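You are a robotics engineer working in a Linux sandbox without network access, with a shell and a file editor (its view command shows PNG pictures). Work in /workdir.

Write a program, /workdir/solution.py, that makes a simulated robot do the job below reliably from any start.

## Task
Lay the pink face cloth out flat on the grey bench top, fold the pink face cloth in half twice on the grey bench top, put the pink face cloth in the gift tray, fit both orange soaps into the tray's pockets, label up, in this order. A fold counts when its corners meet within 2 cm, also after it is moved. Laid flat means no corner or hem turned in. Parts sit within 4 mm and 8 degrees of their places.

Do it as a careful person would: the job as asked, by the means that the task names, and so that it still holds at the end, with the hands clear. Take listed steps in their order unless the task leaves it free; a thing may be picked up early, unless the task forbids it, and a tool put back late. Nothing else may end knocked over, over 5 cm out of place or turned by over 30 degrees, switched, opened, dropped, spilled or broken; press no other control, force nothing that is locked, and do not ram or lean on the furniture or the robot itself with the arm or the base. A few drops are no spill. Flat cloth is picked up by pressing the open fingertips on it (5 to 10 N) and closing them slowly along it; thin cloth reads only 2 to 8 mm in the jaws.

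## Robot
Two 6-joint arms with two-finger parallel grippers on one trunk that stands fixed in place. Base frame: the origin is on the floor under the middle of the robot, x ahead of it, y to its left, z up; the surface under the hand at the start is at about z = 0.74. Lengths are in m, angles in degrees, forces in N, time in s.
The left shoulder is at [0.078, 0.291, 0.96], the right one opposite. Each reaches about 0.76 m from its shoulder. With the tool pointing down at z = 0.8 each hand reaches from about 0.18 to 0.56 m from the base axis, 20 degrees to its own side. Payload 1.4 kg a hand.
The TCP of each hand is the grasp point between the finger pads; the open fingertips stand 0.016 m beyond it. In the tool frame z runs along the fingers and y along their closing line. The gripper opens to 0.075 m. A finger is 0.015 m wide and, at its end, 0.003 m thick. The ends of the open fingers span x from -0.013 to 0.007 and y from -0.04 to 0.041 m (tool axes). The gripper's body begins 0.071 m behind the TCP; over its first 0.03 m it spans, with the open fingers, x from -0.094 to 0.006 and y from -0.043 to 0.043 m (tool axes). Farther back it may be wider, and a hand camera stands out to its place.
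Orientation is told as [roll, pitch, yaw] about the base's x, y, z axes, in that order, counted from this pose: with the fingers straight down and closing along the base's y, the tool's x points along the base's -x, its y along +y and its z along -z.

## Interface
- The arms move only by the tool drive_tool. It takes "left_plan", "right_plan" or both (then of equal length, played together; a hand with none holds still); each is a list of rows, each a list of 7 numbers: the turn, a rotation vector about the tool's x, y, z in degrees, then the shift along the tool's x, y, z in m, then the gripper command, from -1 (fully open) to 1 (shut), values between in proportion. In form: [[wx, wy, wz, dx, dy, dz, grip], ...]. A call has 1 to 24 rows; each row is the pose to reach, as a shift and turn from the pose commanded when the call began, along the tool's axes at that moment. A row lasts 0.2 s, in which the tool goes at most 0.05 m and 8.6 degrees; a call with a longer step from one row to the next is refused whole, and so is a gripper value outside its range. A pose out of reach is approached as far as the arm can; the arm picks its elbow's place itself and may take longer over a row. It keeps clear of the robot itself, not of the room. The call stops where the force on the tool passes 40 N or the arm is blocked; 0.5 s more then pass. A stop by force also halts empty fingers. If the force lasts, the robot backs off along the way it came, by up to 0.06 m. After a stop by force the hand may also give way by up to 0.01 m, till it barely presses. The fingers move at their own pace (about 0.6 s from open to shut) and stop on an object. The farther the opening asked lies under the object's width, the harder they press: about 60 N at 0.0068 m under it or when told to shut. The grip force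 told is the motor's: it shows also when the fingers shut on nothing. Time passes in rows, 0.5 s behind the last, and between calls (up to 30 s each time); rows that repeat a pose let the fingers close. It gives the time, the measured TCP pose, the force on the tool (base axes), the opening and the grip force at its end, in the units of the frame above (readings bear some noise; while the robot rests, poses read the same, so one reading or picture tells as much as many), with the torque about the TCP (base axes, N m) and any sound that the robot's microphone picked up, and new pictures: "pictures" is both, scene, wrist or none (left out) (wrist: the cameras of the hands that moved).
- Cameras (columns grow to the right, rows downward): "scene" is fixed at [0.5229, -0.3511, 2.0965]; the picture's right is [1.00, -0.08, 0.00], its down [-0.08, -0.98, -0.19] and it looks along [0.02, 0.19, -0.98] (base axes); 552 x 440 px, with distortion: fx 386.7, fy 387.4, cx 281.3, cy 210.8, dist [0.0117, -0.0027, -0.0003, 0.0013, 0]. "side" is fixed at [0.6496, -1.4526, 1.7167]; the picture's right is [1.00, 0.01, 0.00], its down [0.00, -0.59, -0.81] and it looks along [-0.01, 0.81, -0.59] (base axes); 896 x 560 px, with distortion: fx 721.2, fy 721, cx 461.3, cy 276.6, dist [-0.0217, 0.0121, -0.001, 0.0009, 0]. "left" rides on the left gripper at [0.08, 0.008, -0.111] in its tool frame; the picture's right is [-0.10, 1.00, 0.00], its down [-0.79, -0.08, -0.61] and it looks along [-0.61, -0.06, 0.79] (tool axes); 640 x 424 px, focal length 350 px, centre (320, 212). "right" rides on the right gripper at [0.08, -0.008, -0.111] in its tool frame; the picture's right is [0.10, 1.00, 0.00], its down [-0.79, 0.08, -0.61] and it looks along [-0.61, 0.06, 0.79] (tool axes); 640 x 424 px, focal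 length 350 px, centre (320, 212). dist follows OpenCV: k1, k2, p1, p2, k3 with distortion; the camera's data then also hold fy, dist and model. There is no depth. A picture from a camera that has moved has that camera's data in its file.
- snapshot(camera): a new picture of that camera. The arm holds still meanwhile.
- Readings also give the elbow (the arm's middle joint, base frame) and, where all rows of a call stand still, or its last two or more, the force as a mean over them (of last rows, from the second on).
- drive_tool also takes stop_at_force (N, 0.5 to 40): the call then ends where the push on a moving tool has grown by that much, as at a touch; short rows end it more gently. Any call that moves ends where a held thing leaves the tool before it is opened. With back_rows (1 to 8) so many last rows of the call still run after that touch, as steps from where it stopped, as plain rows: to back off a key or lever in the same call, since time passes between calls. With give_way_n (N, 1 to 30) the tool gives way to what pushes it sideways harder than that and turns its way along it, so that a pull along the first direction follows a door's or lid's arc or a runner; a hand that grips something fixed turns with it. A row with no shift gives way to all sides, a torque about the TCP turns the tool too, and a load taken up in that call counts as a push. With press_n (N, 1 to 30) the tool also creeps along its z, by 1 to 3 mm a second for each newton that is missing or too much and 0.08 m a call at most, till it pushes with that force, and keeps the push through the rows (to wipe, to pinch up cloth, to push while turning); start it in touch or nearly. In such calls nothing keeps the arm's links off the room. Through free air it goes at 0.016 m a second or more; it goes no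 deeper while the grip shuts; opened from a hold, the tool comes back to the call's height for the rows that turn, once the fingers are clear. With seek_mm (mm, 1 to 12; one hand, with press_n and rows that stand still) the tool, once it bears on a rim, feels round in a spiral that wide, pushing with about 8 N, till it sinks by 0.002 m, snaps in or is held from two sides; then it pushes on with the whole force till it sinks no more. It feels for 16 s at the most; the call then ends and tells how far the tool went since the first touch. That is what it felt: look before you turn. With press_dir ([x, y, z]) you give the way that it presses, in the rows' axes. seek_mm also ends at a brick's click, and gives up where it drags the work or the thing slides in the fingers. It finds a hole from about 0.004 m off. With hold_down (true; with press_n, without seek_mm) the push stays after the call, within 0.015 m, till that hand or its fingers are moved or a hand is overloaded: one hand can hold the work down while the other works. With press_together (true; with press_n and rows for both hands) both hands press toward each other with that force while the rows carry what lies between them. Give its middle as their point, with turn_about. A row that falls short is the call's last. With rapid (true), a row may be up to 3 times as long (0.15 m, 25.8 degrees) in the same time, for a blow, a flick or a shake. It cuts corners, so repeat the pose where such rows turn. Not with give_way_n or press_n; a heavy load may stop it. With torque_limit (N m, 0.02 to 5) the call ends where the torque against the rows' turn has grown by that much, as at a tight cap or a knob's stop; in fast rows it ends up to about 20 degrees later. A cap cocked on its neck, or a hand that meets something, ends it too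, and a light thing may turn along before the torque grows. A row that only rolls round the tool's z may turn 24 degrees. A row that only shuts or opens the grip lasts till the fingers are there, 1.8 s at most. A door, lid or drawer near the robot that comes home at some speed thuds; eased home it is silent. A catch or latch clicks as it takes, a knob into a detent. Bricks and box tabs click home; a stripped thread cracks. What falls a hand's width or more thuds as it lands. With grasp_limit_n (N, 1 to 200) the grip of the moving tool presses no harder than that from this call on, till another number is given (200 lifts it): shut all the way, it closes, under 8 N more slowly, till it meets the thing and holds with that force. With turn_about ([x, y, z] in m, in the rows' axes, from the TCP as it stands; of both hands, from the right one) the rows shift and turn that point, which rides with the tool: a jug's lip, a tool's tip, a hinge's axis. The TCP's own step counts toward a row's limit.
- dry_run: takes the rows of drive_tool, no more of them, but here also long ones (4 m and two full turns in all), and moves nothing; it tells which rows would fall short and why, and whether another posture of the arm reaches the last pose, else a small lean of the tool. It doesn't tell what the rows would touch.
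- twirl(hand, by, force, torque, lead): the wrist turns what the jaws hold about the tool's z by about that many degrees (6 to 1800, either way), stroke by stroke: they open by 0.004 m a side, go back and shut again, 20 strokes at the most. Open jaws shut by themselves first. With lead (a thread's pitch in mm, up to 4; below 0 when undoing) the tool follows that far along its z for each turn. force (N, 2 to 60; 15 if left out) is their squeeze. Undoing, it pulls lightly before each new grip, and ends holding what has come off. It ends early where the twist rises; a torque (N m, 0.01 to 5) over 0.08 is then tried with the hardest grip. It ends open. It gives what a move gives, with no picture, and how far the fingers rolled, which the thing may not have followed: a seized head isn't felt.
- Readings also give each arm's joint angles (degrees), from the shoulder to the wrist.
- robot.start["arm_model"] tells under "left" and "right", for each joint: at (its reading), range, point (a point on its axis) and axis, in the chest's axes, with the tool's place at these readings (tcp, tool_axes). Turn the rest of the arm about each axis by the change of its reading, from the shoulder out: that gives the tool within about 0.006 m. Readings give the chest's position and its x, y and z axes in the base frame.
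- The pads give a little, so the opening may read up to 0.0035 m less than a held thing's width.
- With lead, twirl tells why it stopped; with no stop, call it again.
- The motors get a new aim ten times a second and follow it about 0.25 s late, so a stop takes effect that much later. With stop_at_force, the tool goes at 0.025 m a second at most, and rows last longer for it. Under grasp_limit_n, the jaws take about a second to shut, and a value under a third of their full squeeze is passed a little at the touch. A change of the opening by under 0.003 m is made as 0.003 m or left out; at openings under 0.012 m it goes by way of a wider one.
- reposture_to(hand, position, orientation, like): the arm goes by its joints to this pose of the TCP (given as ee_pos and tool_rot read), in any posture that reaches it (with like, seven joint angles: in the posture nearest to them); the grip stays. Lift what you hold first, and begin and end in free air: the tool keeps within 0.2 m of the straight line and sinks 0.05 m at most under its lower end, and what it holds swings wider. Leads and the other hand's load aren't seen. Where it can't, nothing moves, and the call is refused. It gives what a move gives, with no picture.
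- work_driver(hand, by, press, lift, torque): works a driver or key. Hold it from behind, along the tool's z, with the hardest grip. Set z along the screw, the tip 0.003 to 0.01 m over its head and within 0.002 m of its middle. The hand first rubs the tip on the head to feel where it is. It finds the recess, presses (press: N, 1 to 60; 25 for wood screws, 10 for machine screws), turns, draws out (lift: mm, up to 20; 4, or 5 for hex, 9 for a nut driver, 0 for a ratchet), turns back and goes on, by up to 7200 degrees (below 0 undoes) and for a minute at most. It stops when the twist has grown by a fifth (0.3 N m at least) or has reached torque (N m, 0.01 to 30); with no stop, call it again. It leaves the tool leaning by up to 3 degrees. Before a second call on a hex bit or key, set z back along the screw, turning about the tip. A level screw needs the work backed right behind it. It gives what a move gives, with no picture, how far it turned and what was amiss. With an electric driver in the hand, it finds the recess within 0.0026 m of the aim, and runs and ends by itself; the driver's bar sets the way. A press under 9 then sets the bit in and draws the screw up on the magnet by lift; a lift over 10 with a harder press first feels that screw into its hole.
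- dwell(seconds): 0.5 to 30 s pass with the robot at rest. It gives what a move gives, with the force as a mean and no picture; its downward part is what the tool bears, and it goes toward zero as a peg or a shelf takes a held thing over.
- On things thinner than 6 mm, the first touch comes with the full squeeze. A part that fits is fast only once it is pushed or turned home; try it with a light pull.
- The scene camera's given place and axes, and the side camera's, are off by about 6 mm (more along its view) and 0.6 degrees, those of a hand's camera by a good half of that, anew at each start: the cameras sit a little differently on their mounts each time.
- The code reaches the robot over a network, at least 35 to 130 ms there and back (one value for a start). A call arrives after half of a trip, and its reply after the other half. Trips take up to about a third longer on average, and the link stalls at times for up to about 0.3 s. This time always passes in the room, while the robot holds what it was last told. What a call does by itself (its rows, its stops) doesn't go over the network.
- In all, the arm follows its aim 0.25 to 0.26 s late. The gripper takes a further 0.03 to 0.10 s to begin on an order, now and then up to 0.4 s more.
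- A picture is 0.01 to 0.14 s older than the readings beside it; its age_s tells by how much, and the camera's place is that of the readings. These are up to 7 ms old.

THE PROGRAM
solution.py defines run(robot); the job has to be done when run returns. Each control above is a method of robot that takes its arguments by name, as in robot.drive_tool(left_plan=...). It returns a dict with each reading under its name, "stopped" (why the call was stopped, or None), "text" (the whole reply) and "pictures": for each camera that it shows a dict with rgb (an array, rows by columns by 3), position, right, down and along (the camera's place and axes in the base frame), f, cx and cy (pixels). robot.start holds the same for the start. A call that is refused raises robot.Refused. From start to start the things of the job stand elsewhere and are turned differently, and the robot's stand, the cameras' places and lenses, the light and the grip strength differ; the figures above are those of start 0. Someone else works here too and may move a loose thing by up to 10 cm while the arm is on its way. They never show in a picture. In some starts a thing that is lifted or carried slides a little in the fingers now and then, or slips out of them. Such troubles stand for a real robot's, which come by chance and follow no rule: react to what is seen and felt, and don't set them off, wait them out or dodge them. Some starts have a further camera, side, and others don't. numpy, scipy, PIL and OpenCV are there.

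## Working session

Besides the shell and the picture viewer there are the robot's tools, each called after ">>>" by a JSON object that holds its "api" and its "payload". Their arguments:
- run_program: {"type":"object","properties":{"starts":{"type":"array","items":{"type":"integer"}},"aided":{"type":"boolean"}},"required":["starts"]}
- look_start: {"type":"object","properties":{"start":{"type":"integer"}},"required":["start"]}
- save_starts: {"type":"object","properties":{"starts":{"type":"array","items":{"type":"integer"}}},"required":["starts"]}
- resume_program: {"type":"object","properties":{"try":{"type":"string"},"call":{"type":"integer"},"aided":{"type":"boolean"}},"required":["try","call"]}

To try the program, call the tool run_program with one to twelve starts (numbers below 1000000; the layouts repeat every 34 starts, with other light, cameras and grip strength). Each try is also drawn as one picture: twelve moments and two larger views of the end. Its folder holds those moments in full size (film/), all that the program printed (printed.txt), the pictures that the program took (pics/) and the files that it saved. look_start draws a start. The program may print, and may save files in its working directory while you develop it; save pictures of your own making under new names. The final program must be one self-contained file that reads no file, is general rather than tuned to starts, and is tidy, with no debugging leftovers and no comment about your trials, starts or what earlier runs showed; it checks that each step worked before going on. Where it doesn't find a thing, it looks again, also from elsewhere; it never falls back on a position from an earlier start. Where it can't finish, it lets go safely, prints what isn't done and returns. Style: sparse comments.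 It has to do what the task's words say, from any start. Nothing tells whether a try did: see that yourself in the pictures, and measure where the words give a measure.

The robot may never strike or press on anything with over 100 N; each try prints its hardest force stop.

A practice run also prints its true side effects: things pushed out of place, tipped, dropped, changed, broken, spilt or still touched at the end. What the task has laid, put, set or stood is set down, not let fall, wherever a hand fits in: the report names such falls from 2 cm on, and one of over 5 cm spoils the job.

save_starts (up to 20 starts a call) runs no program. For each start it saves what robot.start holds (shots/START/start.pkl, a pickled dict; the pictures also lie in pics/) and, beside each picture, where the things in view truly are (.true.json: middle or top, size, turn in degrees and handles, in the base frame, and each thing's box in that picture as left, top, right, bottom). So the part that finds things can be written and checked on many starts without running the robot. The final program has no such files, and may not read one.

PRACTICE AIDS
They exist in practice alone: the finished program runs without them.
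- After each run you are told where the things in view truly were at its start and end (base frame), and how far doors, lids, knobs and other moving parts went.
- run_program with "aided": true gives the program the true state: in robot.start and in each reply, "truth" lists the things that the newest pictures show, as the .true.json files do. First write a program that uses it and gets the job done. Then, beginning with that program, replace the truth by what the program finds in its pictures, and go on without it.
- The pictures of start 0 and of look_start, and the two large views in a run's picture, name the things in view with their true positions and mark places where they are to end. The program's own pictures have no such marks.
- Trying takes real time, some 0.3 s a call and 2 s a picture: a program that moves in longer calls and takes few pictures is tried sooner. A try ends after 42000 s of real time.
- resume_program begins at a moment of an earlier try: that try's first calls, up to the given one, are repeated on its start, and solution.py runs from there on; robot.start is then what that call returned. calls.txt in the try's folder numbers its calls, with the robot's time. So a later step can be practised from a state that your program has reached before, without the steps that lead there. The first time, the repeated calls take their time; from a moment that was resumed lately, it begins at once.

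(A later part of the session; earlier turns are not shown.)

```bash
cd /workdir; cat src/a_base.py src/c_rig.py
```

```text
"""Spread a face cloth, fold it twice, lay it in the gift tray and seat two soaps."""
import itertools
import math
import re

import cv2
import numpy as np
from scipy.optimize import least_squares
from scipy.spatial.transform import Rotation as Rot

BENCH = 0.74
TIP = 0.016
SPAN = 0.075
CLOTH = 0.265
SIGN = {'left': 1.0, 'right': -1.0}
HANDS = tuple(SIGN)
UP = np.array([0.0, 0.0, 1.0])
DOWN = np.diag([-1.0, 1.0, -1.0])


class Failed(Exception):
    """A step that did not work."""


# ---------------------------------------------------------------- geometry

def norm(v):
    return float(np.linalg.norm(v))


def unit(v):
    return np.asarray(v, float) / max(norm(v), 1e-9)


def bearing(v):
    return math.degrees(math.atan2(v[1], v[0]))


def heading(a):
    return np.array([math.cos(math.radians(a)), math.sin(math.radians(a))])


def left_of(v):
    return np.array([-v[1], v[0]])


def wrap(a, period=360):
    return (a + period / 2) % period - period / 2


def rx(a):
    c, s = math.cos(a), math.sin(a)
    return np.array([[1, 0, 0], [0, c, -s], [0, s, c]])


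def ry(a):
    c, s = math.cos(a), math.sin(a)
    return np.array([[c, 0, s], [0, 1, 0], [-s, 0, c]])


def rz(a):
    c, s = math.cos(a), math.sin(a)
    return np.array([[c, -s, 0], [s, c, 0], [0, 0, 1]])


def turn_of(vector):
    return cv2.Rodrigues(np.asarray(vector, float))[0]


def turn_between(a, b):
    return Rot.from_matrix(a.T @ b).as_rotvec()


def tool(yaw, pitch=0.0, roll=0.0):
    """Fingers down and closing across `yaw`; pitch points them along it, roll to its left."""
    return rz(math.radians(yaw)) @ rx(math.radians(roll)) @ ry(-math.radians(pitch)) @ DOWN


def over(xy, height, R):
    """TCP position that has the fingertips `height` above the bench at xy."""
    return np.array([xy[0], xy[1], BENCH + height]) - TIP * R[:, 2]


def tips(p, R):
    return p + TIP * R[:, 2]


# ---------------------------------------------------------------- arm model

UPPER, FORE, WRIST, BEND = 0.264, 0.2522, 0.0737, math.radians(13.76)
HAND = np.array([0.044, 0.0, 0.1666])
LIMITS = np.radians([[-144, 169], [-84, 114], [38, 171], [-82, 82], [7, 173], [-112, 112]])
STIFFNESS = np.array([80.0, 80.0, 80.0, 10.0, 10.0, 10.0])
FRICTION = np.radians([0.3, 1.2, 0.9, 0.65, 0.4, 0.55])
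# Spheres round the gripper, the wrist and the camera: tool x, y, z and radius.
BULK = np.array([[0, 0.03, 0, 0.012], [0, -0.03, 0, 0.012], [-0.02, 0.04, -0.09, 0.022],
                 [-0.02, -0.04, -0.09, 0.022], [-0.06, 0, -0.095, 0.045],
                 [-0.044, 0, -0.1666, 0.069], [0.09, 0, -0.111, 0.02]])
PLATFORM = np.array([0.175, 0.41, 0.865])


def base_of(hand):
    return np.array([0.06, 0.3 * SIGN[hand], 0.96])


def forward(hand, q):
    """TCP position, orientation and position Jacobian at joint angles q."""
    s = SIGN[hand]
    A = rz(-s * q[0])

    def link(a):
        return A[:, 0] * math.sin(a) + UP * math.cos(a)

    shoulder = base_of(hand) + 0.02 * A[:, 0]
    elbow = shoulder + UPPER * link(q[1])
    knuckle = elbow + FORE * link(q[1] + q[2] - BEND)
    pitch = q[1] + q[2] + q[3]
    wrist = knuckle + WRIST * link(pitch)
    B = A @ ry(pitch - math.pi)
    C = B @ rx(s * (q[4] - math.pi / 2))
    R = C @ rz(s * q[5]) @ DOWN
    p = wrist + R @ HAND
    axes = np.array([-s * UP, A[:, 1], A[:, 1], A[:, 1], s * B[:, 0], s * C[:, 2]])
    points = np.array([base_of(hand), shoulder, elbow, knuckle, wrist, wrist])
    return p, R, np.cross(axes, p - points).T


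def inverse(hand, p, R):
    s = SIGN[hand]
    w = p - R @ HAND - base_of(hand)
    azimuth = math.atan2(w[1], w[0])
    M = rz(-azimuth) @ R @ DOWN
    pitch = math.atan2(M[0, 2], M[2, 2]) + math.pi
    x = math.hypot(w[0], w[1]) - 0.02 - WRIST * math.sin(pitch)
    z = w[2] - WRIST * math.cos(pitch)
    k = (x * x + z * z - UPPER ** 2 - FORE ** 2) / (2 * UPPER * FORE)
    if abs(k) > 1:
        return None
    bend = math.acos(k)
    lift = math.atan2(x, z) - math.atan2(FORE * math.sin(bend), UPPER + FORE * k)
    side = math.asin(-max(-1.0, min(1.0, M[1, 2])))
    return np.array([-s * azimuth, lift, bend + BEND, pitch - lift - bend - BEND,
                     s * side + math.pi / 2, s * math.atan2(M[1, 0], M[1, 1])])


def reaches(hand, p, R):
    q = inverse(hand, p, R)
    if q is None or (q < LIMITS[:, 0]).any() or (q > LIMITS[:, 1]).any():
        return False
    centres = p + BULK[:, :3] @ R.T
    beyond = np.maximum(np.c_[centres[:, 0], abs(centres[:, 1]), centres[:, 2]] - PLATFORM, 0)
    post = np.linalg.norm(centres[:, :2] - base_of(hand)[:2], axis=1) - 0.06
    return bool((np.minimum(np.linalg.norm(beyond, axis=1), post) > BULK[:, 3]).all())


def gap_between(a, b):
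    """Free room between two grippers at poses a and b."""
    ca, cb = a[0] + BULK[:, :3] @ a[1].T, b[0] + BULK[:, :3] @ b[1].T
    return float((np.linalg.norm(ca[:, None] - cb, axis=2) - BULK[:, 3, None] - BULK[:, 3]).min())


def leaning(hand, xy, height, R):
    """The pose nearest to R with the fingertips at a place, leaning as far as the reach needs."""
    out = unit(np.asarray(xy) - base_of(hand)[:2])
    axis = np.array([out[1], -out[0], 0])
    for twist in (0, 10, -10, 20, -20, 35, -35):
        for tilt in [*range(0, 76, 2), *range(-2, -30, -2)]:
            Q = turn_of(axis * math.radians(tilt)) @ rz(math.radians(twist)) @ R
            if reaches(hand, over(xy, height, Q), Q):
                return over(xy, height, Q), Q
    raise Failed(f'the {hand} hand cannot reach [{xy[0]:.2f}, {xy[1]:.2f}]')


def grasps(hand, xy, wanted, slack=0):
    """Ways to set the fingertips down at xy, near one of the (yaw, roll) wanted: (cost, orientation)."""
    found = []
    margin = 0.012 * unit(np.asarray(xy) - base_of(hand)[:2])
    for rank, (yaw, roll) in enumerate(wanted):
        for off in range(-slack, slack + 1, 10 if slack > 20 else 5):
            for pitch in range(-32, 37, 4):
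                R = tool(yaw + off, pitch, roll)
                if all(reaches(hand, over(xy + k * margin, z, R), R) for k, z in ((-0.5, -0.02), (1, 0), (1, 0.04))):
                    found.append((abs(off) + 0.7 * abs(pitch) + 12 * rank, R))
    return sorted(found, key=lambda f: f[0])


def across(direction):
    """Both ways of closing the fingers across a direction."""
    return [(bearing(direction), 0), (bearing(direction) + 180, 0)]


def along(inward, lean):
    """Both ways of closing the fingers along a direction, pointing into it by `lean`."""
    return [(bearing(inward) - 90, lean), (bearing(inward) + 90, -lean)]


def yaw_of(R):
    return bearing(R[:, 1]) - 90

# ---------------------------------------------------------------- motion

class Arm:
    """What one arm was told, what it is meant to do, and how it lags."""

    def __init__(self, pose, width):
        self.sent = self.goal = pose
        self.width = width
        self.adrift = False
        self.side = np.zeros(6)
        self.lead = np.array([-FRICTION, FRICTION])
        self.mounts = []
        self.grey = None


class Rig:
    """Moves the hands through absolute poses, leading each joint by its friction."""

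    def __init__(self, robot):
        self.robot = robot
        self.reply = robot.start
        self.scene = None, None
        self.has_side = 'side' in self.reply.get('pictures', {})
        self.arms = {h: Arm(self.pose(h), 0.0 if self.squeeze(h) > 3 else self.width(h)) for h in HANDS}
        for hand in HANDS:
            if hand in self.reply.get('pictures', {}):
                self.hand_view(hand)

    def pose(self, hand):
        R = Rot.from_euler('xyz', self.reply[hand + '_tool_rot'], degrees=True).as_matrix() @ DOWN
        return np.array(self.reply[hand + '_ee_pos'], float), R

    def width(self, hand):
        return self.reply[hand + '_width']

    def squeeze(self, hand):
        return self.reply[hand + '_finger_force']

    def aims(self, hand, poses, push):
        arm = self.arms[hand]
        before, aims = inverse(hand, *arm.goal), []
        for p, R, width in poses:
            q = inverse(hand, p, R)
            if q is not None and before is not None:
                arm.side = np.clip(arm.side + (q - before) / math.radians(0.25), -1, 1)
                lead = arm.lead.mean(0) + arm.side * (arm.lead[1] - arm.lead[0]) / 2
                if push:
                    lead = lead - push * forward(hand, q)[2][2] / STIFFNESS
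                p, R, _ = forward(hand, q + lead)
            aims.append((p, R, width))
            before = q
        return aims

    @staticmethod
    def subdivide(starts, paths, step, degrees):
        rows, now = {h: [] for h in paths}, dict(starts)
        for stops in zip(*paths.values()):
            legs, count = {}, 1
            for hand, stop in zip(paths, stops):
                p0, R0, w0 = now[hand]
                now[hand] = p, R, w = [old if new is None else new for old, new in zip(now[hand], stop)]
                legs[hand] = p0, R0, w0, p - p0, turn_between(R0, R), w - w0
                count = max(count, math.ceil(norm(p - p0) / step - 1e-6),
                            math.ceil(math.degrees(norm(legs[hand][4])) / degrees - 1e-6))
            for hand, (p0, R0, w0, dp, dr, dw) in legs.items():
                rows[hand] += [(p0 + f * dp, R0 @ turn_of(f * dr), w0 + f * dw)
                               for f in np.arange(1, count + 1) / count]
        return rows

    def plans(self, rows):
        plans = {}
        for hand, poses in rows.items():
            (p0, R0), before = self.arms[hand].sent, np.zeros(3)
            plan = plans[hand + '_plan'] = []
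            for p, R, width in poses:
                turn = np.degrees(turn_between(R0, R))
                before = min((turn, turn - 360 * unit(turn)), key=lambda t: norm(t - before))
                plan.append(np.r_[before, R0.T @ (p - p0), np.clip(round(1 - 2 * width / SPAN, 4), -1, 1)].tolist())
        return plans

    def feasible(self, rows):
        sparse = {h: r[::-math.ceil(len(r) / 24)][::-1] for h, r in rows.items()}
        text = self.robot.dry_run(**self.plans(sparse))['text']
        if 'fall short' in text: log('  | DRY', text[:200])  #DEV
        return 'fall short' not in text

    def move(self, paths, step=0.03, push=0.0, hold=0, check=False, pictures=None, **options):
        """Play paths of (position, orientation, opening), None keeping a value; True if not cut short."""
        arms = {h: self.arms[h] for h in paths}
        sides = {h: a.side for h, a in arms.items()}
        pace = 3 if options.get('rapid') else 1
        poses = self.subdivide({h: (*a.goal, a.width) for h, a in arms.items()}, paths, step, 7.5 * pace)
        aims = {h: self.aims(h, poses[h], push) for h in arms}
        rows = self.subdivide({h: (*a.sent, a.width) for h, a in arms.items()}, aims, 0.049 * pace, 8.4 * pace)
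        if check and not self.feasible(rows):
            for hand, arm in arms.items():
                arm.side = sides[hand]
            return False
        rows = {h: r + r[-1:] * hold for h, r in rows.items()}
        left = len(next(iter(rows.values())))
        while left:
            done = min(left, 24)
            extra = {'pictures': pictures} if pictures and done == left else {}
            self.reply = self.robot.drive_tool(**self.plans({h: r[:done] for h, r in rows.items()}),
                                               **options, **extra)
            dev_reply(self.reply)  #DEV
            short = re.findall(r'out of reach.*?row (\d+).*?short by ([\d.]+) m', self.reply['text'])
            if short:
                done = min(int(row) for row, _ in short)
            for hand, arm in arms.items():
                *arm.sent, arm.width = rows[hand][done - 1]
                arm.adrift |= bool(short)
            if self.reply['stopped'] or any(float(by) > 0.003 for _, by in short):
                for hand, arm in arms.items():
                    arm.goal, arm.side = self.pose(hand), np.zeros(6)
                    if self.reply['stopped']:
                        arm.sent = arm.goal
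                return False
            rows, left = {h: r[done:] for h, r in rows.items()}, left - done
        for hand, arm in arms.items():
            arm.goal = poses[hand][-1][:2]
        return True

    def stay(self, hands, rows=1, **options):
        return self.move({h: [(None, None, None)] * rows for h in hands}, **options)

    def grip(self, hands, width, **options):
        return self.move({h: [(None, None, width)] for h in hands}, **options)

    def travel(self, goals, width=None, then=None, **options):
        """Go to poses through free air along the joints' own arcs, and on through `then`."""
        paths = {}
        for hand, goal in goals.items():
            q0, q1 = inverse(hand, *self.arms[hand].goal), inverse(hand, *goal)
            paths[hand] = [(*goal, width)] if q0 is None else (q0, q1)
        count = 1
        for hand, ends in paths.items():
            if len(ends) == 2:
                (p0, R0), (p1, R1) = self.arms[hand].goal, goals[hand]
                count = max(count, math.ceil(norm(p1 - p0) / 0.037),
                            math.ceil(math.degrees(norm(turn_between(R0, R1))) / 7))
        for hand, ends in paths.items():
            if len(ends) == 2:
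                floor = min(self.arms[hand].goal[0][2], goals[hand][0][2])
                steps = [forward(hand, ends[0] + (ends[1] - ends[0]) * k / count)[:2] for k in range(1, count + 1)]
                paths[hand] = [(np.r_[p[:2], max(p[2], floor)], R, width) for p, R in steps]
            else:
                paths[hand] = ends * count
            paths[hand] += then[hand] if then else []
        return self.move(paths, step=0.044, check=True, **options)

    def settle(self, hands, within=0.002, tries=3, **options):
        """Work off what the joints' friction has left of the error."""
        for _ in range(tries):
            astray = []
            for hand in hands:
                arm, now = self.arms[hand], self.pose(hand)
                if norm(now[0] - arm.goal[0]) < within and norm(turn_between(now[1], arm.goal[1])) < 0.02:
                    continue
                wanted, reached = inverse(hand, *arm.goal), inverse(hand, *now)
                if wanted is None or reached is None:
                    continue
                astray.append(hand)
                for j, error in enumerate(wanted - reached):
                    if abs(error) > math.radians(0.07):
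                        if abs(arm.side[j]) > 0.9:
                            arm.lead[int(arm.side[j] > 0), j] += 0.9 * error
                        arm.side[j] = math.copysign(1, error)
                arm.lead = np.clip(arm.lead, np.array([-FRICTION, FRICTION]) - 0.025,
                                   np.array([-FRICTION, FRICTION]) + 0.025)
            if not astray:
                break
            self.stay(hands, 2, **options)

    def rise(self, hands, height, width=None):
        """Straight up until the fingertips are that high."""
        paths = {}
        for hand in hands:
            p, R = self.arms[hand].goal
            end = tips(p, R)
            if end[2] < BENCH + height - 0.002:
                paths[hand] = [(*leaning(hand, end[:2], height, R), width)]
        return self.move(paths) if paths else True

    def park(self, hands=HANDS):
        """Out of the way at the sides, with open fingers."""
        goals = {}
        for hand in hands:
            R = tool(55 * SIGN[hand])
            goal = over((0.21, 0.53 * SIGN[hand]), 0.17, R), R
            if norm(self.arms[hand].goal[0] - goal[0]) > 0.01:
                goals[hand] = goal
        self.rise(goals, 0.1)
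        if goals and not self.travel(goals, SPAN):
            for hand in goals:
                self.arms[hand].adrift = True
        for hand, (p, R) in goals.items():
            arm = self.arms[hand]
            if arm.adrift:
                rpy = Rot.from_matrix(R @ DOWN).as_euler('xyz', degrees=True)
                try:
                    self.reply = self.robot.reposture_to(hand=hand, position=p.tolist(), orientation=rpy.tolist())
                except self.robot.Refused:
                    continue
                dev_show(self, hand, 'reposture')  #DEV
                arm.sent = arm.goal = self.pose(hand) if self.reply['stopped'] else (p, R)
                arm.side, arm.adrift = np.zeros(6), False

    def hand_view(self, hand):
        """The hand camera's picture in the last reply, placed by the fingertips that it shows."""
        if hand not in self.reply.get('pictures', {}):
            self.stay([hand], pictures='wrist')
        arm, view = self.arms[hand], View(self.reply['pictures'][hand])
        p, R = self.pose(hand)
        if self.width(hand) > 0.035 and self.squeeze(hand) < 2:
            error = view.mount_error(p, R, self.width(hand))
            if error is not None:
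                arm.mounts.append(error)
        if arm.mounts:
            view.at = view.at + R @ np.median(arm.mounts, 0)
        view.hide_gripper(p, R, self.width(hand))
        view.balance()
        return view

    def fixed_view(self, camera='scene'):
        reply = self.robot.snapshot(camera=camera)
        dev_reply(reply)  #DEV
        view = View(reply['pictures'][camera])
        ahead = [[0.3, -0.3, BENCH], [0.75, -0.3, BENCH], [0.75, 0.35, BENCH], [0.3, 0.35, BENCH]]
        region = cv2.fillConvexPoly(np.zeros_like(view.seen), view.pixels(ahead).astype(np.int32), 1)
        view.balance(region > 0)
        return view

    def outlooks(self):
        """Views of the bench: the scene camera's first, then those from elsewhere."""
        self.park()
        if self.scene[0] is not self.reply:
            self.scene = self.reply, self.fixed_view()
        yield self.scene[1]
        yield self.fixed_view()
        if self.has_side:
            yield self.fixed_view('side')
        for y in (0.25, 0.0):
            for hand in HANDS:
                R = tool(0, 55)
                if self.travel({hand: leaning(hand, (0.4, y * SIGN[hand]), 0.4, R)}, hold=1, pictures='wrist'):
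                    view = self.hand_view(hand)
                    self.park()
                    yield view

    def search(self, finder, what):
        for view in self.outlooks():
            found = finder(view)
            if found:
                return found
        raise Failed(f'{what} is not to be seen')
```

```bash
cd /workdir; cat src/e_cloth.py
```

```text
# ---------------------------------------------------------------- the cloth

class Spot:
    """A pinch at `at`, steered by the outline's point `mark`.

    At an edge, one finger pins the cloth there while the other sweeps the edge `inward` against it;
    the hand leans as it closes, so that the sweeping finger stays `step` below the pinning one.
    """

    def __init__(self, at, mark, R, inward=None, step=0.0):
        self.at, self.mark, self.R, self.inward, self.step = at, mark, R, inward, step

    def stop(self, width, height):
        """The fingertips' middle at an opening, with the lower one at a height, and the orientation."""
        if self.inward is None:
            return self.at, height, width, self.R
        lean = math.asin(min(self.step / max(width, 0.016), VAR['most']))
        R = turn_of(-lean * np.r_[left_of(self.inward), 0]) @ self.R
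        back = width / 2 * R[:2, 1] * np.sign(R[:2, 1] @ self.inward)
        return self.at - back, height + width / 2 * abs(R[2, 1]), width, R


def pair_of_grasps(places, options, room):
    """The cheapest orientations for both hands that keep them apart: (cost, orientations), or None."""
    left, right = (options[h][:50] for h in HANDS)
    for cost, *turns in sorted(((a[0] + b[0], a[1], b[1]) for a in left for b in right), key=lambda p: p[0]):
        if gap_between(*[(over(places[h], 0, R), R) for h, R in zip(HANDS, turns)]) > room:
            return cost, dict(zip(HANDS, turns))
    return None


def swing_of(point, centre, to):
    """How far the cloth turns, like a trailer, when it is dragged by a point, and how much it may buckle."""
    angle = wrap(bearing(centre - point) - bearing(point - to))
    left = math.atan(math.tan(math.radians(angle / 2)) * math.exp(-norm(to - point) / 0.25))
    return 2 * math.degrees(left) - angle, max(abs(angle) - 65, 0)


class Cloth:
    def __init__(self, rig):
        self.rig = rig
        self.shift = {h: np.zeros(2) for h in HANDS}
        self.sighted = set()
        self.tried, self.doubled = [], []
        self.tray = None
        self.near = np.array([0.31, 0.15])
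        self.ahead = np.array([1.0, 0.0])

    def place(self, x, y):
        """A point of the work area, counted from the middle of its near side."""
        return self.near + x * self.ahead + y * left_of(self.ahead)

    def look(self):
        """The cloth's outline, with the hands out of the way; also keeps the work area clear of the tray."""
        self.tray = self.rig.search(find_tray, 'the tray')
        outline = self.rig.search(find_cloth, 'the cloth')
        self.near[1] = np.clip(points_of(self.tray, CUBE * TRAY)[:, 1].max() + 0.2, 0.15, 0.26)
        dev_outline(outline)  #DEV
        return outline

    def sight(self, hand, points, mark, radius=0.035, search=0.04, z=0.003):
        """Update where this hand finds what an outline shows; returns the change, or None."""
        change = match_outline(self.rig.hand_view(hand), points + self.shift[hand], mark + self.shift[hand],
                               radius, search if hand in self.sighted else 0.06, z)
        log('  sight', hand, None if change is None else (change * 1000).round(), (self.shift[hand] * 1000).round(), DBG.pop('match', ''))  #DEV
        if change is not None:
            self.shift[hand] = self.shift[hand] + change
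            self.sighted.add(hand)
            for other in set(HANDS) - self.sighted:
                self.shift[other] = 0.7 * self.shift[hand]
        return change

    def paths(self, ways, turns=None):
        """Poses that take the fingertips through stops (xy, height, opening, orientation), the wrists leaning apart."""
        paths = {h: [] for h in ways}
        for stops in zip(*ways.values()):
            axis = np.r_[left_of(unit(stops[0][0] - stops[-1][0])), 0]
            for tilt in np.radians(np.arange(0, 25, 2)):
                poses = [leaning(h, stop[0] + self.shift[h], stop[1],
                                 turn_of(SIGN[h] * tilt * axis) @ (stop[3] if len(stop) > 3 else turns[h]))
                         for h, stop in zip(ways, stops)]
                if len(poses) < 2 or gap_between(*poses) > 0.028:
                    break
            for hand, pose, stop in zip(ways, poses, stops):
                paths[hand].append((*pose, stop[2] if len(stop) > 2 else None))
        return paths

    def hover(self, shape, spots, width, layers):
        """Bring the open fingers over the spots as the hands' own cameras see them."""
        rig, height = self.rig, 0.014 + 0.005 * layers

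        def above(z):
            return self.paths({h: [s.stop(width, z)] for h, s in spots.items()})

        high = {h: path[0][:2] for h, path in above(height + 0.055).items()}
        if not rig.travel(high, width, then=above(height + 0.022), hold=1, pictures='wrist'):
            return False
        for look in range(3):
            changes = [self.sight(h, shape, s.mark, z=0.003 * layers) for h, s in spots.items()]
            if any(c is None for c in changes):
                return False
            if look and max(map(norm, changes)) < 0.008:
                break
            if not rig.move(above(height), step=0.012, hold=1, check=True):
                return False
            rig.settle(list(spots), 0.003, 2)
            rig.stay(list(spots), pictures='wrist')
        return True

    def gauge(self, hand, shape, spot):
        """Note the point of the cloth on which the inner finger has come down; returns how far it is off."""
        p, R = self.rig.pose(hand)
        pad = tips(p, R) + self.rig.width(hand) / 2 * R[:, 1] * np.sign(R[:2, 1] @ spot.inward)
        level = pad[2] + min(0.007 * R[2, 0], -0.013 * R[2, 0]) - BENCH
        self.sight(hand, shape, spot.mark, 0.022, 0.02, level)
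        off, spot.at = pad[:2] - self.shift[hand] - spot.at, pad[:2] - self.shift[hand]
        log(f'  gauge {hand[0]} in={off @ spot.inward * 1000:.1f} side={off @ left_of(spot.inward) * 1000:.1f} level={level * 1000:.1f}')  #DEV
        return off

    def pinch(self, shape, spots, width, layers=1, exact=False, push=6.0):
        """Pinch the cloth at the spots; False if it is not there or not caught."""
        rig = self.rig
        if not self.hover(shape, spots, width, layers):
            return False

        def close(hands, widths, lift=0.0, **options):
            paths = self.paths({h: [s.stop(w, lift + 0.001) for w in widths] for h, s in spots.items()})
            return rig.move({h: paths[h] for h in hands}, **options)

        for tries in range(3):
            if not close(spots, [width], step=0.008):
                return False
            if not exact:
                break
            shifts, wanted = dict(self.shift), {h: s.at for h, s in spots.items()}
            close(spots, [width], push=push, hold=1, pictures='wrist')
            dev_show(rig, list(spots), 'touch')  #DEV
            offs = {h: self.gauge(h, shape, s) for h, s in spots.items()}
            if tries == 2 or all(abs(offs[h] @ s.inward) < 0.006 and norm(offs[h]) < 0.01 for h, s in spots.items()):
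                break
            log('NOTE again')  #DEV
            close(spots, [width], 0.004 + 0.006 * layers, step=0.012)
            for hand, spot in spots.items():
                spot.at, self.shift[hand] = wanted[hand], shifts[hand] - 0.8 * offs[hand]
            close(spots, [width], 0.004 + 0.006 * layers)
        # Small changes of the opening get lost, so the last one is large.
        widths = [*np.linspace(width, 0.013, math.ceil((width - 0.013) / 0.0045) + 1), VAR['shut'] * exact]
        if not close(spots, widths, push=push, hold=3):
            close(spots, [0], push=push, hold=2)
        dev_show(rig, list(spots), 'pinch')  #DEV
        slack = [h for h in spots if rig.squeeze(h) < 5]
        if slack:
            close(slack, [0.008, 0], push=push, hold=3)
            dev_show(rig, slack, 'regrip')  #DEV
        return all(rig.width(h) > 0.001 for h in spots)

    def carry(self, ways, turns=None, step=0.02, **options):
        """Take the fingertips through their stops; False if the cloth is lost on the way."""
        done = self.rig.move(self.paths(ways, turns), step=step, check=True, **options)
        dev_show(self.rig, list(ways), 'carry')  #DEV
        return done and all(self.rig.width(h) > 0.0008 for h in ways)

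    def let_go(self, hands, width=0.045):
        """Bring whatever is held down to the bench, open and lift off."""
        rig = self.rig
        paths = {}
        for hand in hands:
            p, R = rig.arms[hand].goal
            if tips(p, R)[2] > BENCH + 0.045 and 0.0008 < rig.width(hand) < 0.025:
                paths[hand] = [(*leaning(hand, tips(p, R)[:2], 0.04, R), None)]
        if paths:
            rig.move(paths)
        poses = {h: rig.arms[h].goal for h in hands if rig.arms[h].width < 0.025}
        if poses:
            rig.move({h: [(p + f * width / 2 * abs(R[2, 1]) * UP, R, f * width) for f in (0.3, 0.65, 1)]
                      for h, (p, R) in poses.items()}, hold=1)
        rig.rise(hands, 0.1)

    # Spreading

    def staleness(self, xy):
        return sum(norm(xy - old) < 0.03 for old in self.tried[-10:] + 4 * self.doubled)

    def hems(self, outline):
        """Pairs of corners that may be the ends of one hem: (doubt, corner, next corner), the likeliest first."""
        corners, found = outline.corners, []
        for i, a in enumerate(corners):
            for b in (corners[(i + k) % len(corners)] for k in (1, 2, 3)[:len(corners) - 1]):
                length = norm(b.xy - a.xy)
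                doubt = (abs(length - CLOTH) + outline.bulge(a, b)
                         + 0.002 * (max(a.angle - 100, 0) + max(b.angle - 100, 0)))
                if doubt < 0.065 and length < CLOTH + 0.02:
                    found.append((1000 * doubt + 5 * (self.staleness(a.xy) + self.staleness(b.xy)), a, b))
        return sorted(found, key=lambda f: f[0])

    def lay_stop(self, hand, x, z):
        return self.place(0.025 + x, SIGN[hand] * (CLOTH / 2 - 0.018)), z

    def hem_holds(self, a, b):
        """Ways for both hands to take a hem by its ends: (cost, spots, orientations at the end)."""
        inward = left_of(unit(b.xy - a.xy))
        for pair, by_edge in itertools.product(((a, b), (b, a)), (True, False)):
            ends, side = dict(zip(HANDS, pair)), unit(pair[0].xy - pair[1].xy)
            square = wrap(bearing(left_of(self.ahead)) - bearing(side))
            if abs(square) > 68:
                continue
            if by_edge:
                places = {h: c.xy - SIGN[h] * 0.018 * side + 0.012 * inward for h, c in ends.items()}
                options = {h: grasps(h, places[h] + self.shift[h], along(inward, 7), 20) for h in HANDS}
            else:
                places = {h: c.xy + 0.02 * c.inward for h, c in ends.items()}
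                options = {h: grasps(h, places[h] + self.shift[h], across(c.inward), 40) for h, c in ends.items()}
            for hand in HANDS:
                xy, z = self.lay_stop(hand, 0, 0)
                finals = [tool(yaw_of(R) + square, 12) for _, R in options[hand]]
                options[hand] = [o for o, R in zip(options[hand], finals)
                                 if abs(wrap(yaw_of(R) - bearing(xy - base_of(hand)[:2]))) < 106]
            found = pair_of_grasps(places, options, 0.025)
            if found:
                cost, turns = found
                spots = {h: Spot(places[h] + 0.016 * inward, c.xy, turns[h], inward) if by_edge
                         else Spot(places[h], c.xy, turns[h]) for h, c in ends.items()}
                cost = 0.2 * cost + 0.1 * abs(square) + (0 if by_edge else VAR['corner'] + 20 * (pair[0] is b))
                yield cost, spots, {h: tool(yaw_of(turns[h]) + square, 12) for h in HANDS}

    def hang_and_lay(self, outline, spots, turns):
        """Lift a hem till the cloth hangs free, then draw it down flat toward the robot."""
        log('LAY', 'corner' if spots['left'].inward is None else 'edge', 'rapid' * (VAR['k'] % 2), *[s.mark.round(2) for s in spots.values()])  #DEV

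        def ways(stops):
            return {h: [self.lay_stop(h, x, z) for x, z in stops] for h in HANDS}

        marks = [s.mark for s in spots.values()]
        self.tried += marks
        if self.pinch(outline.points, spots, 0.044):
            doubled = [s.mark for h, s in spots.items() if self.rig.width(h) > 0.0051]
            if doubled and len(self.doubled) < 3:
                log('NOTE doubled')  #DEV
                self.doubled += doubled
                return self.let_go(HANDS)
            self.doubled = []
            up = ways([(0.15, 0.2), (0.26, 0.31), (0.34, 0.295)])
            if (self.carry({h: [(s.at, 0.05)] for h, s in spots.items()}, {h: s.R for h, s in spots.items()})
                    and self.carry(up, turns, 0.03, hold=3)):
                dev_side(self.rig)  #DEV
                if VAR['k'] % 2:
                    self.carry(ways([(0.34, 0.275), (0.34, 0.275), (0.25, 0.24), (0.16, 0.165), (0.095, 0.09), (0.06, 0.055),
                                     (0.035, 0.032), (0.015, 0.017), (0, 0.008)]), turns, 0.12, rapid=True)
                else:
                    self.carry(ways([(0.34, 0.26), (0.22, 0.21), (0.13, 0.11), (0.045, 0.035), (0, 0.008)]), turns, 0.03)
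        self.let_go(HANDS)

    def drags_to_bring(self, outline, a, b):
        """Drags by either end of a hem, costed by how well it then lies for both hands."""
        drags = []
        for corner, other, sign in ((a, b, 1), (b, a, -1)):
            for x in np.arange(0.0, 0.26, 0.03):
                for y in np.arange(-0.13, 0.2, 0.03):
                    to = self.place(x, y)
                    swing, buckle = swing_of(corner.xy, outline.centre, to)
                    if buckle < 20 and norm(to - corner.xy) > 0.05:
                        end = to + rz(math.radians(swing))[:2, :2] @ (other.xy - corner.xy)
                        cost = (norm(to - self.place(0.04, 0.13 * sign)) ** 2
                                + norm(end - self.place(0.04, -0.13 * sign)) ** 2
                                + 20 * min((end - self.near) @ self.ahead + 0.03, 0) ** 2)
                        drags.append((cost + 0.01 * self.staleness(corner.xy) + 0.001 * buckle, corner, to))
        return drags

    def drags_to_open(self, outline):
        """Long outward drags, by the corners that look most like the cloth's own."""
        drags = []
        for corner in outline.corners:
            for x, y, cost in ((-0.03, 0.12, 0), (-0.03, 0.04, 3), (0, -0.12, 15), (0.24, 0.17, 45), (0.2, -0.1, 55)):
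                to = self.place(x, y)
                way = to - corner.xy
                if norm(way) > 0.08:
                    cost += (2 * max(corner.angle - 100, 0) + 15 * self.staleness(corner.xy)
                             + 20 * unit(way) @ corner.inward + 250 * (corner.xy - outline.centre) @ self.ahead
                             + 200 * max(0.23 - norm(way), 0) + 1.5 * swing_of(corner.xy, outline.centre, to)[1])
                    drags.append((cost, corner, to))
        return drags

    def within_reach(self, drags):
        """For each corner its cheapest drag that a hand can make: (hand, spot, where to)."""
        options, done = {}, set()
        for _, corner, to in sorted(drags, key=lambda d: d[0]):
            at = corner.xy + 0.02 * corner.inward
            if corner not in options:
                options[corner] = [(*o, h) for h in HANDS
                                   for o in grasps(h, at + self.shift[h], across(corner.inward), 60)[:1]]
            usable = [o for o in options[corner] if norm(to - base_of(o[2])[:2]) < 0.62]
            if usable and corner not in done:
                done.add(corner)
                _, R, hand = min(usable, key=lambda o: o[0])
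                yield hand, Spot(at, corner.xy, R), to

    def drag(self, outline, hand, spot, to):
        self.tried.append(spot.mark)
        self.doubled = []
        log('PULL', hand, spot.mark, to)  #DEV
        if self.pinch(outline.points, {hand: spot}, 0.044, 3):
            way, azimuth = to - spot.mark, bearing(to - base_of(hand)[:2])
            yaw = wrap(yaw_of(spot.R) - azimuth) + swing_of(spot.mark, outline.centre, to)[0]
            if self.carry({hand: [(spot.at + 0.15 * way, 0.04)]}, {hand: spot.R}, 0.03):
                self.carry({hand: [(spot.at + 0.9 * way, 0.025), (spot.at + way, 0.007)]},
                           {hand: tool(azimuth + np.clip(yaw, -95, 95))}, 0.03)
        self.let_go([hand])

    def moves(self, outline):
        """The moves that may spread the cloth further, the best first."""
        hems = self.hems(outline) if outline.area > 0.56 * CLOTH ** 2 else []
        holds = [(doubt + cost, *hold) for doubt, *hem in hems[:4] for cost, *hold in self.hem_holds(*hem)]
        log('  holds', [round(h[0]) for h in holds], [round(h[0]) for h in hems])  #DEV
        for cost, *hold in sorted(holds, key=lambda h: h[0])[:3]:
            if cost < hems[0][0] + 55:
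                yield self.hang_and_lay, *hold
        for drags in [self.drags_to_bring(outline, *hem[1:]) for hem in hems[:1]] + [self.drags_to_open(outline)]:
            for drag in self.within_reach(drags):
                yield self.drag, *drag

    def spread(self):
        """Work on the cloth till it lies flat where both hands can fold it."""
        before, stuck = None, 0
        for _ in range(VAR['attempts']):
            outline = self.look()
            if outline.is_flat() and self.near_corners(outline):
                return outline
            stuck = stuck + 1 if before and outline.is_like(before) else 0
            before = outline
            moves = list(itertools.islice(self.moves(outline), stuck // 2 + 1))
            if not moves:
                raise Failed('no corner of the cloth is within reach')
            move, *details = moves[stuck // 2 % len(moves)]
            move(outline, *details)
        raise Failed('the cloth does not lie flat')

    # Folding

    def frame_of(self, outline):
        """The outline's corners, near left, near right, far right, far left, and its axes."""
        quad = outline.quad()
        quad = np.roll(quad, -int(np.argmin((quad + np.roll(quad, -1, 0)) @ self.ahead)), 0)
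        return quad, unit(quad[2] + quad[3] - quad[0] - quad[1]), unit(quad[0] + quad[3] - quad[1] - quad[2])

    def steady(self, hand, *poses, least=-12):
        """Orientations of one pitch for the fingertips at places (xy, yaw, roll), or None."""
        for pitch in sorted(range(least, 45, 2), key=abs):
            turns = [tool(yaw, pitch, roll) for _, yaw, roll in poses]
            places = [xy + self.shift[hand] for xy, *_ in poses]
            if all(reaches(hand, over(xy + k * unit(xy - base_of(hand)[:2]), z, R), R)
                   for xy, R in zip(places, turns) for k, z in ((-0.006, -0.02), (0.012, 0), (0.012, 0.04))):
                return turns
        return None

    def near_corners(self, outline):
        """The pinches for the first fold and the orientations at its end, if the flat cloth lies well for it."""
        quad, u, v = self.frame_of(outline)
        if norm((quad[0] + quad[1]) / 2 - self.near) > 0.07 or u @ self.ahead < 0.95:
            return None
        spots, turns = {}, {}
        for hand, corner in zip(HANDS, quad):
            s = SIGN[hand]
            at, yaw = corner - s * VAR['s1'] * v + VAR['d1'] * u, bearing(-s * v)
            found = self.steady(hand, (at - 0.01 * u, yaw, s * 5),
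                                (at + (0.23 - VAR['slide']) * u, yaw, 0), least=VAR.get("least", 4))
            if not found:
                return None
            spots[hand], turns[hand] = Spot(at, corner, found[1], u, VAR['step1']), found[1]
        return spots, turns

    def lay_on(self, shape, marks, ends, turns, way, height):
        """Bring held edges down short of `ends`, draw them up to there by sight and let them unroll."""
        rig = self.rig

        def short(*stops):
            return {h: [(xy - x * way, height + z, *rest) for x, z, *rest in stops] for h, xy in ends.items()}

        for search, stops in VAR['lay']:
            dev_track('lay', self, *VAR['uv'])  #DEV
            for hand in ends:
                self.sight(hand, shape, marks[hand], 0.022, search, height - 0.02)
            if not self.carry(short(*stops), turns, 0.012, hold=1):
                return
            rig.settle(list(ends), 0.002, 2)
            rig.stay(list(ends), pictures='wrist')
        dev_track('placed', self, *VAR['uv'])  #DEV
        k = VAR['keep']
        self.carry(short((-0.005 * k, 0.003, 0.016), (-0.012 * k, 0.008, 0.03), (-0.02 * k, 0.016, 0.045), (-0.025 * k, 0.03, 0.055)), turns, pictures='wrist')
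        dev_track('open', self, *VAR['uv'])  #DEV

    def first_fold(self, outline):
        """Lift the near hem till the rest has slid closer, then lay it on the far hem."""
        log('FOLD1')  #DEV
        quad, u, v = self.frame_of(outline)
        dev_order(quad); VAR['uv'] = u, v  #DEV
        spots, turns = self.near_corners(outline)
        shifts = self.shift
        if self.pinch(quad, spots, VAR['d1'] + 0.012, exact=True, push=VAR['push1']):
            dev_bite(self, spots, u, v)  #DEV
            slid, shifts = quad - VAR['slide'] * u, dict(self.shift)
            marks = dict(zip(HANDS, slid[:1:-1]))
            grips = {h: s.at - s.mark for h, s in spots.items()}
            ends = {h: marks[h] + g + (VAR['past'] + SIGN[h] * VAR['skew'] - 2 * g @ u) * u + VAR['o'] * v for h, g in grips.items()}
            if self.carry({h: [(s.at + 0.003 * u, 0.03), (s.at + VAR['topx'] * u, VAR['top']),
                               (ends[h] - 0.085 * u, 0.1), (ends[h] - 0.06 * u, 0.06)] for h, s in spots.items()},
                          turns, hold=1, pictures='wrist'):
                self.lay_on(slid, marks, ends, turns, u, VAR['h1'])
        self.let_go(HANDS)
        self.shift = shifts

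    def second_fold(self, outline):
        """Lay the strip's left end on its right one."""
        log('FOLD2')  #DEV
        hand = 'left'
        quad, u, v = self.frame_of(outline)
        VAR['uv'] = u, v  #DEV
        bite, inset = VAR['d2'], VAR['s2']
        left, right = unit(quad[0] - quad[3]), unit(quad[1] - quad[2])
        edge, end = quad[3] + inset * left, quad[2] + inset * right
        turns = self.steady(hand, (edge, bearing(u), 0), (end + bite * v, bearing(u), VAR['out2']), least=VAR['least2'])
        if not turns:
            raise Failed('the folded cloth is out of reach')
        spot, shifts = Spot(edge - bite * v, quad[3] + 0.5 * inset * left, turns[0], -v, VAR['step2']), self.shift
        if self.pinch(quad, {hand: spot}, bite + 0.014, 2, True, push=VAR['push2']):
            self.rig.stay([hand], pictures='wrist'); dev_track('pinch', self, u, v)  #DEV
            grip, shifts = spot.at - edge, dict(self.shift)
            end = end + grip - (VAR['past2'] + 2 * grip @ v) * v + VAR['u2'] * u

            def way(stops):
                return {hand: [(spot.at + f * (end - spot.at), z) for f, z in stops]}

            if (self.carry({hand: [(spot.at - 0.004 * v, 0.025, None, spot.stop(0, 0)[3])]})
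                    and self.carry(way([(0.3, 0.085), (0.45, 0.095)]), {hand: turns[0]}, pictures='wrist')
                    and not dev_track('top', self, u, v)  #DEV
                    and self.carry(way([(0.58, 0.085), (0.7, 0.066)]), {hand: turns[1]}, hold=1, pictures='wrist')):
                self.lay_on(quad, {hand: quad[2]}, {hand: end}, {hand: turns[1]}, -v, VAR['h2'])
        self.let_go([hand])
        self.shift = shifts

    def stow(self, outline):
        """Take the packet by its open side and draw it down into the tray."""
        log('STOW')  #DEV
        rig, hand = self.rig, 'right'
        quad, u, v = self.frame_of(outline)
        bite, lean = VAR['d3'], VAR['lean3']
        at = quad[2] + VAR['s3'] * unit(quad[1] - quad[2]) + bite * v
        azimuth = bearing(self.tray[0] - base_of(hand)) + 35

        def landing(tray, at):
            trail, overhang = heading(azimuth + wrap(bearing(tray[1][:, 0]) - azimuth, 90)), quad.mean(0) - at
            return points_of(tray, BED)[:2] - (overhang @ v + 0.003) * trail + (overhang @ u) * left_of(trail), trail

        end, trail = landing(self.tray, at)
        poses = (at - 0.02 * v, bearing(u), lean), (end, bearing(trail) - 90, lean)
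        turns = self.steady(hand, *poses) or self.steady(hand, poses[0])
        if not turns:
            raise Failed('the folded cloth is out of reach')
        spot = Spot(at, quad[2] - 0.03 * u, turns[0], v)

        def down(tray, stops):
            end, trail = landing(tray, spot.at)
            return ({hand: [(end + x * trail, *rest) for x, *rest in stops]},
                    {hand: rz(math.radians(bearing(trail) - bearing(v))) @ spot.R})

        rig.travel({hand: self.paths(*down(self.tray, [(0.02, 0.1)]))[hand][0][:2]}, 0.06, hold=1, pictures='wrist')
        shift = np.r_[self.shift[hand], 0]
        seen = sight_tray(rig.hand_view(hand), (self.tray[0] + shift, self.tray[1]))
        log('  tray', None if seen is None else (seen[0] - self.tray[0] - shift) * 1000); DBG.clear()  #DEV
        if self.pinch(outline.points, {hand: spot}, bite + 0.013, 4, True, push=VAR['push3']):
            tray = self.tray if seen is None else (seen[0] - np.r_[self.shift[hand], 0], seen[1])
            rig.stay([hand], pictures='wrist')  #DEV
            dev_gaps('held', u, v)  #DEV
            if (self.carry({hand: [(spot.at + 0.01 * v, 0.05), (spot.at + 0.04 * v, 0.11), (spot.at + 0.02 * v, 0.155)]},
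                           {hand: spot.R}, pictures='wrist')
                    and self.carry(*down(tray, [(0.08, 0.155)]), 0.025, hold=1, pictures='wrist')):
                dev_side(rig)  #DEV
                if self.carry(*down(tray, VAR['down']), 0.014, hold=1, pictures='wrist'):
                    dev_gaps('down', -left_of(trail), trail)  #DEV
                    self.carry(*down(tray, [(0, 0.022, 0.028), (-0.012, 0.026, 0.05), (-0.03, 0.03), (-0.04, 0.06), (-0.04, 0.09)]),
                               0.012, pictures='wrist')
        self.let_go([hand], 0.05)
```

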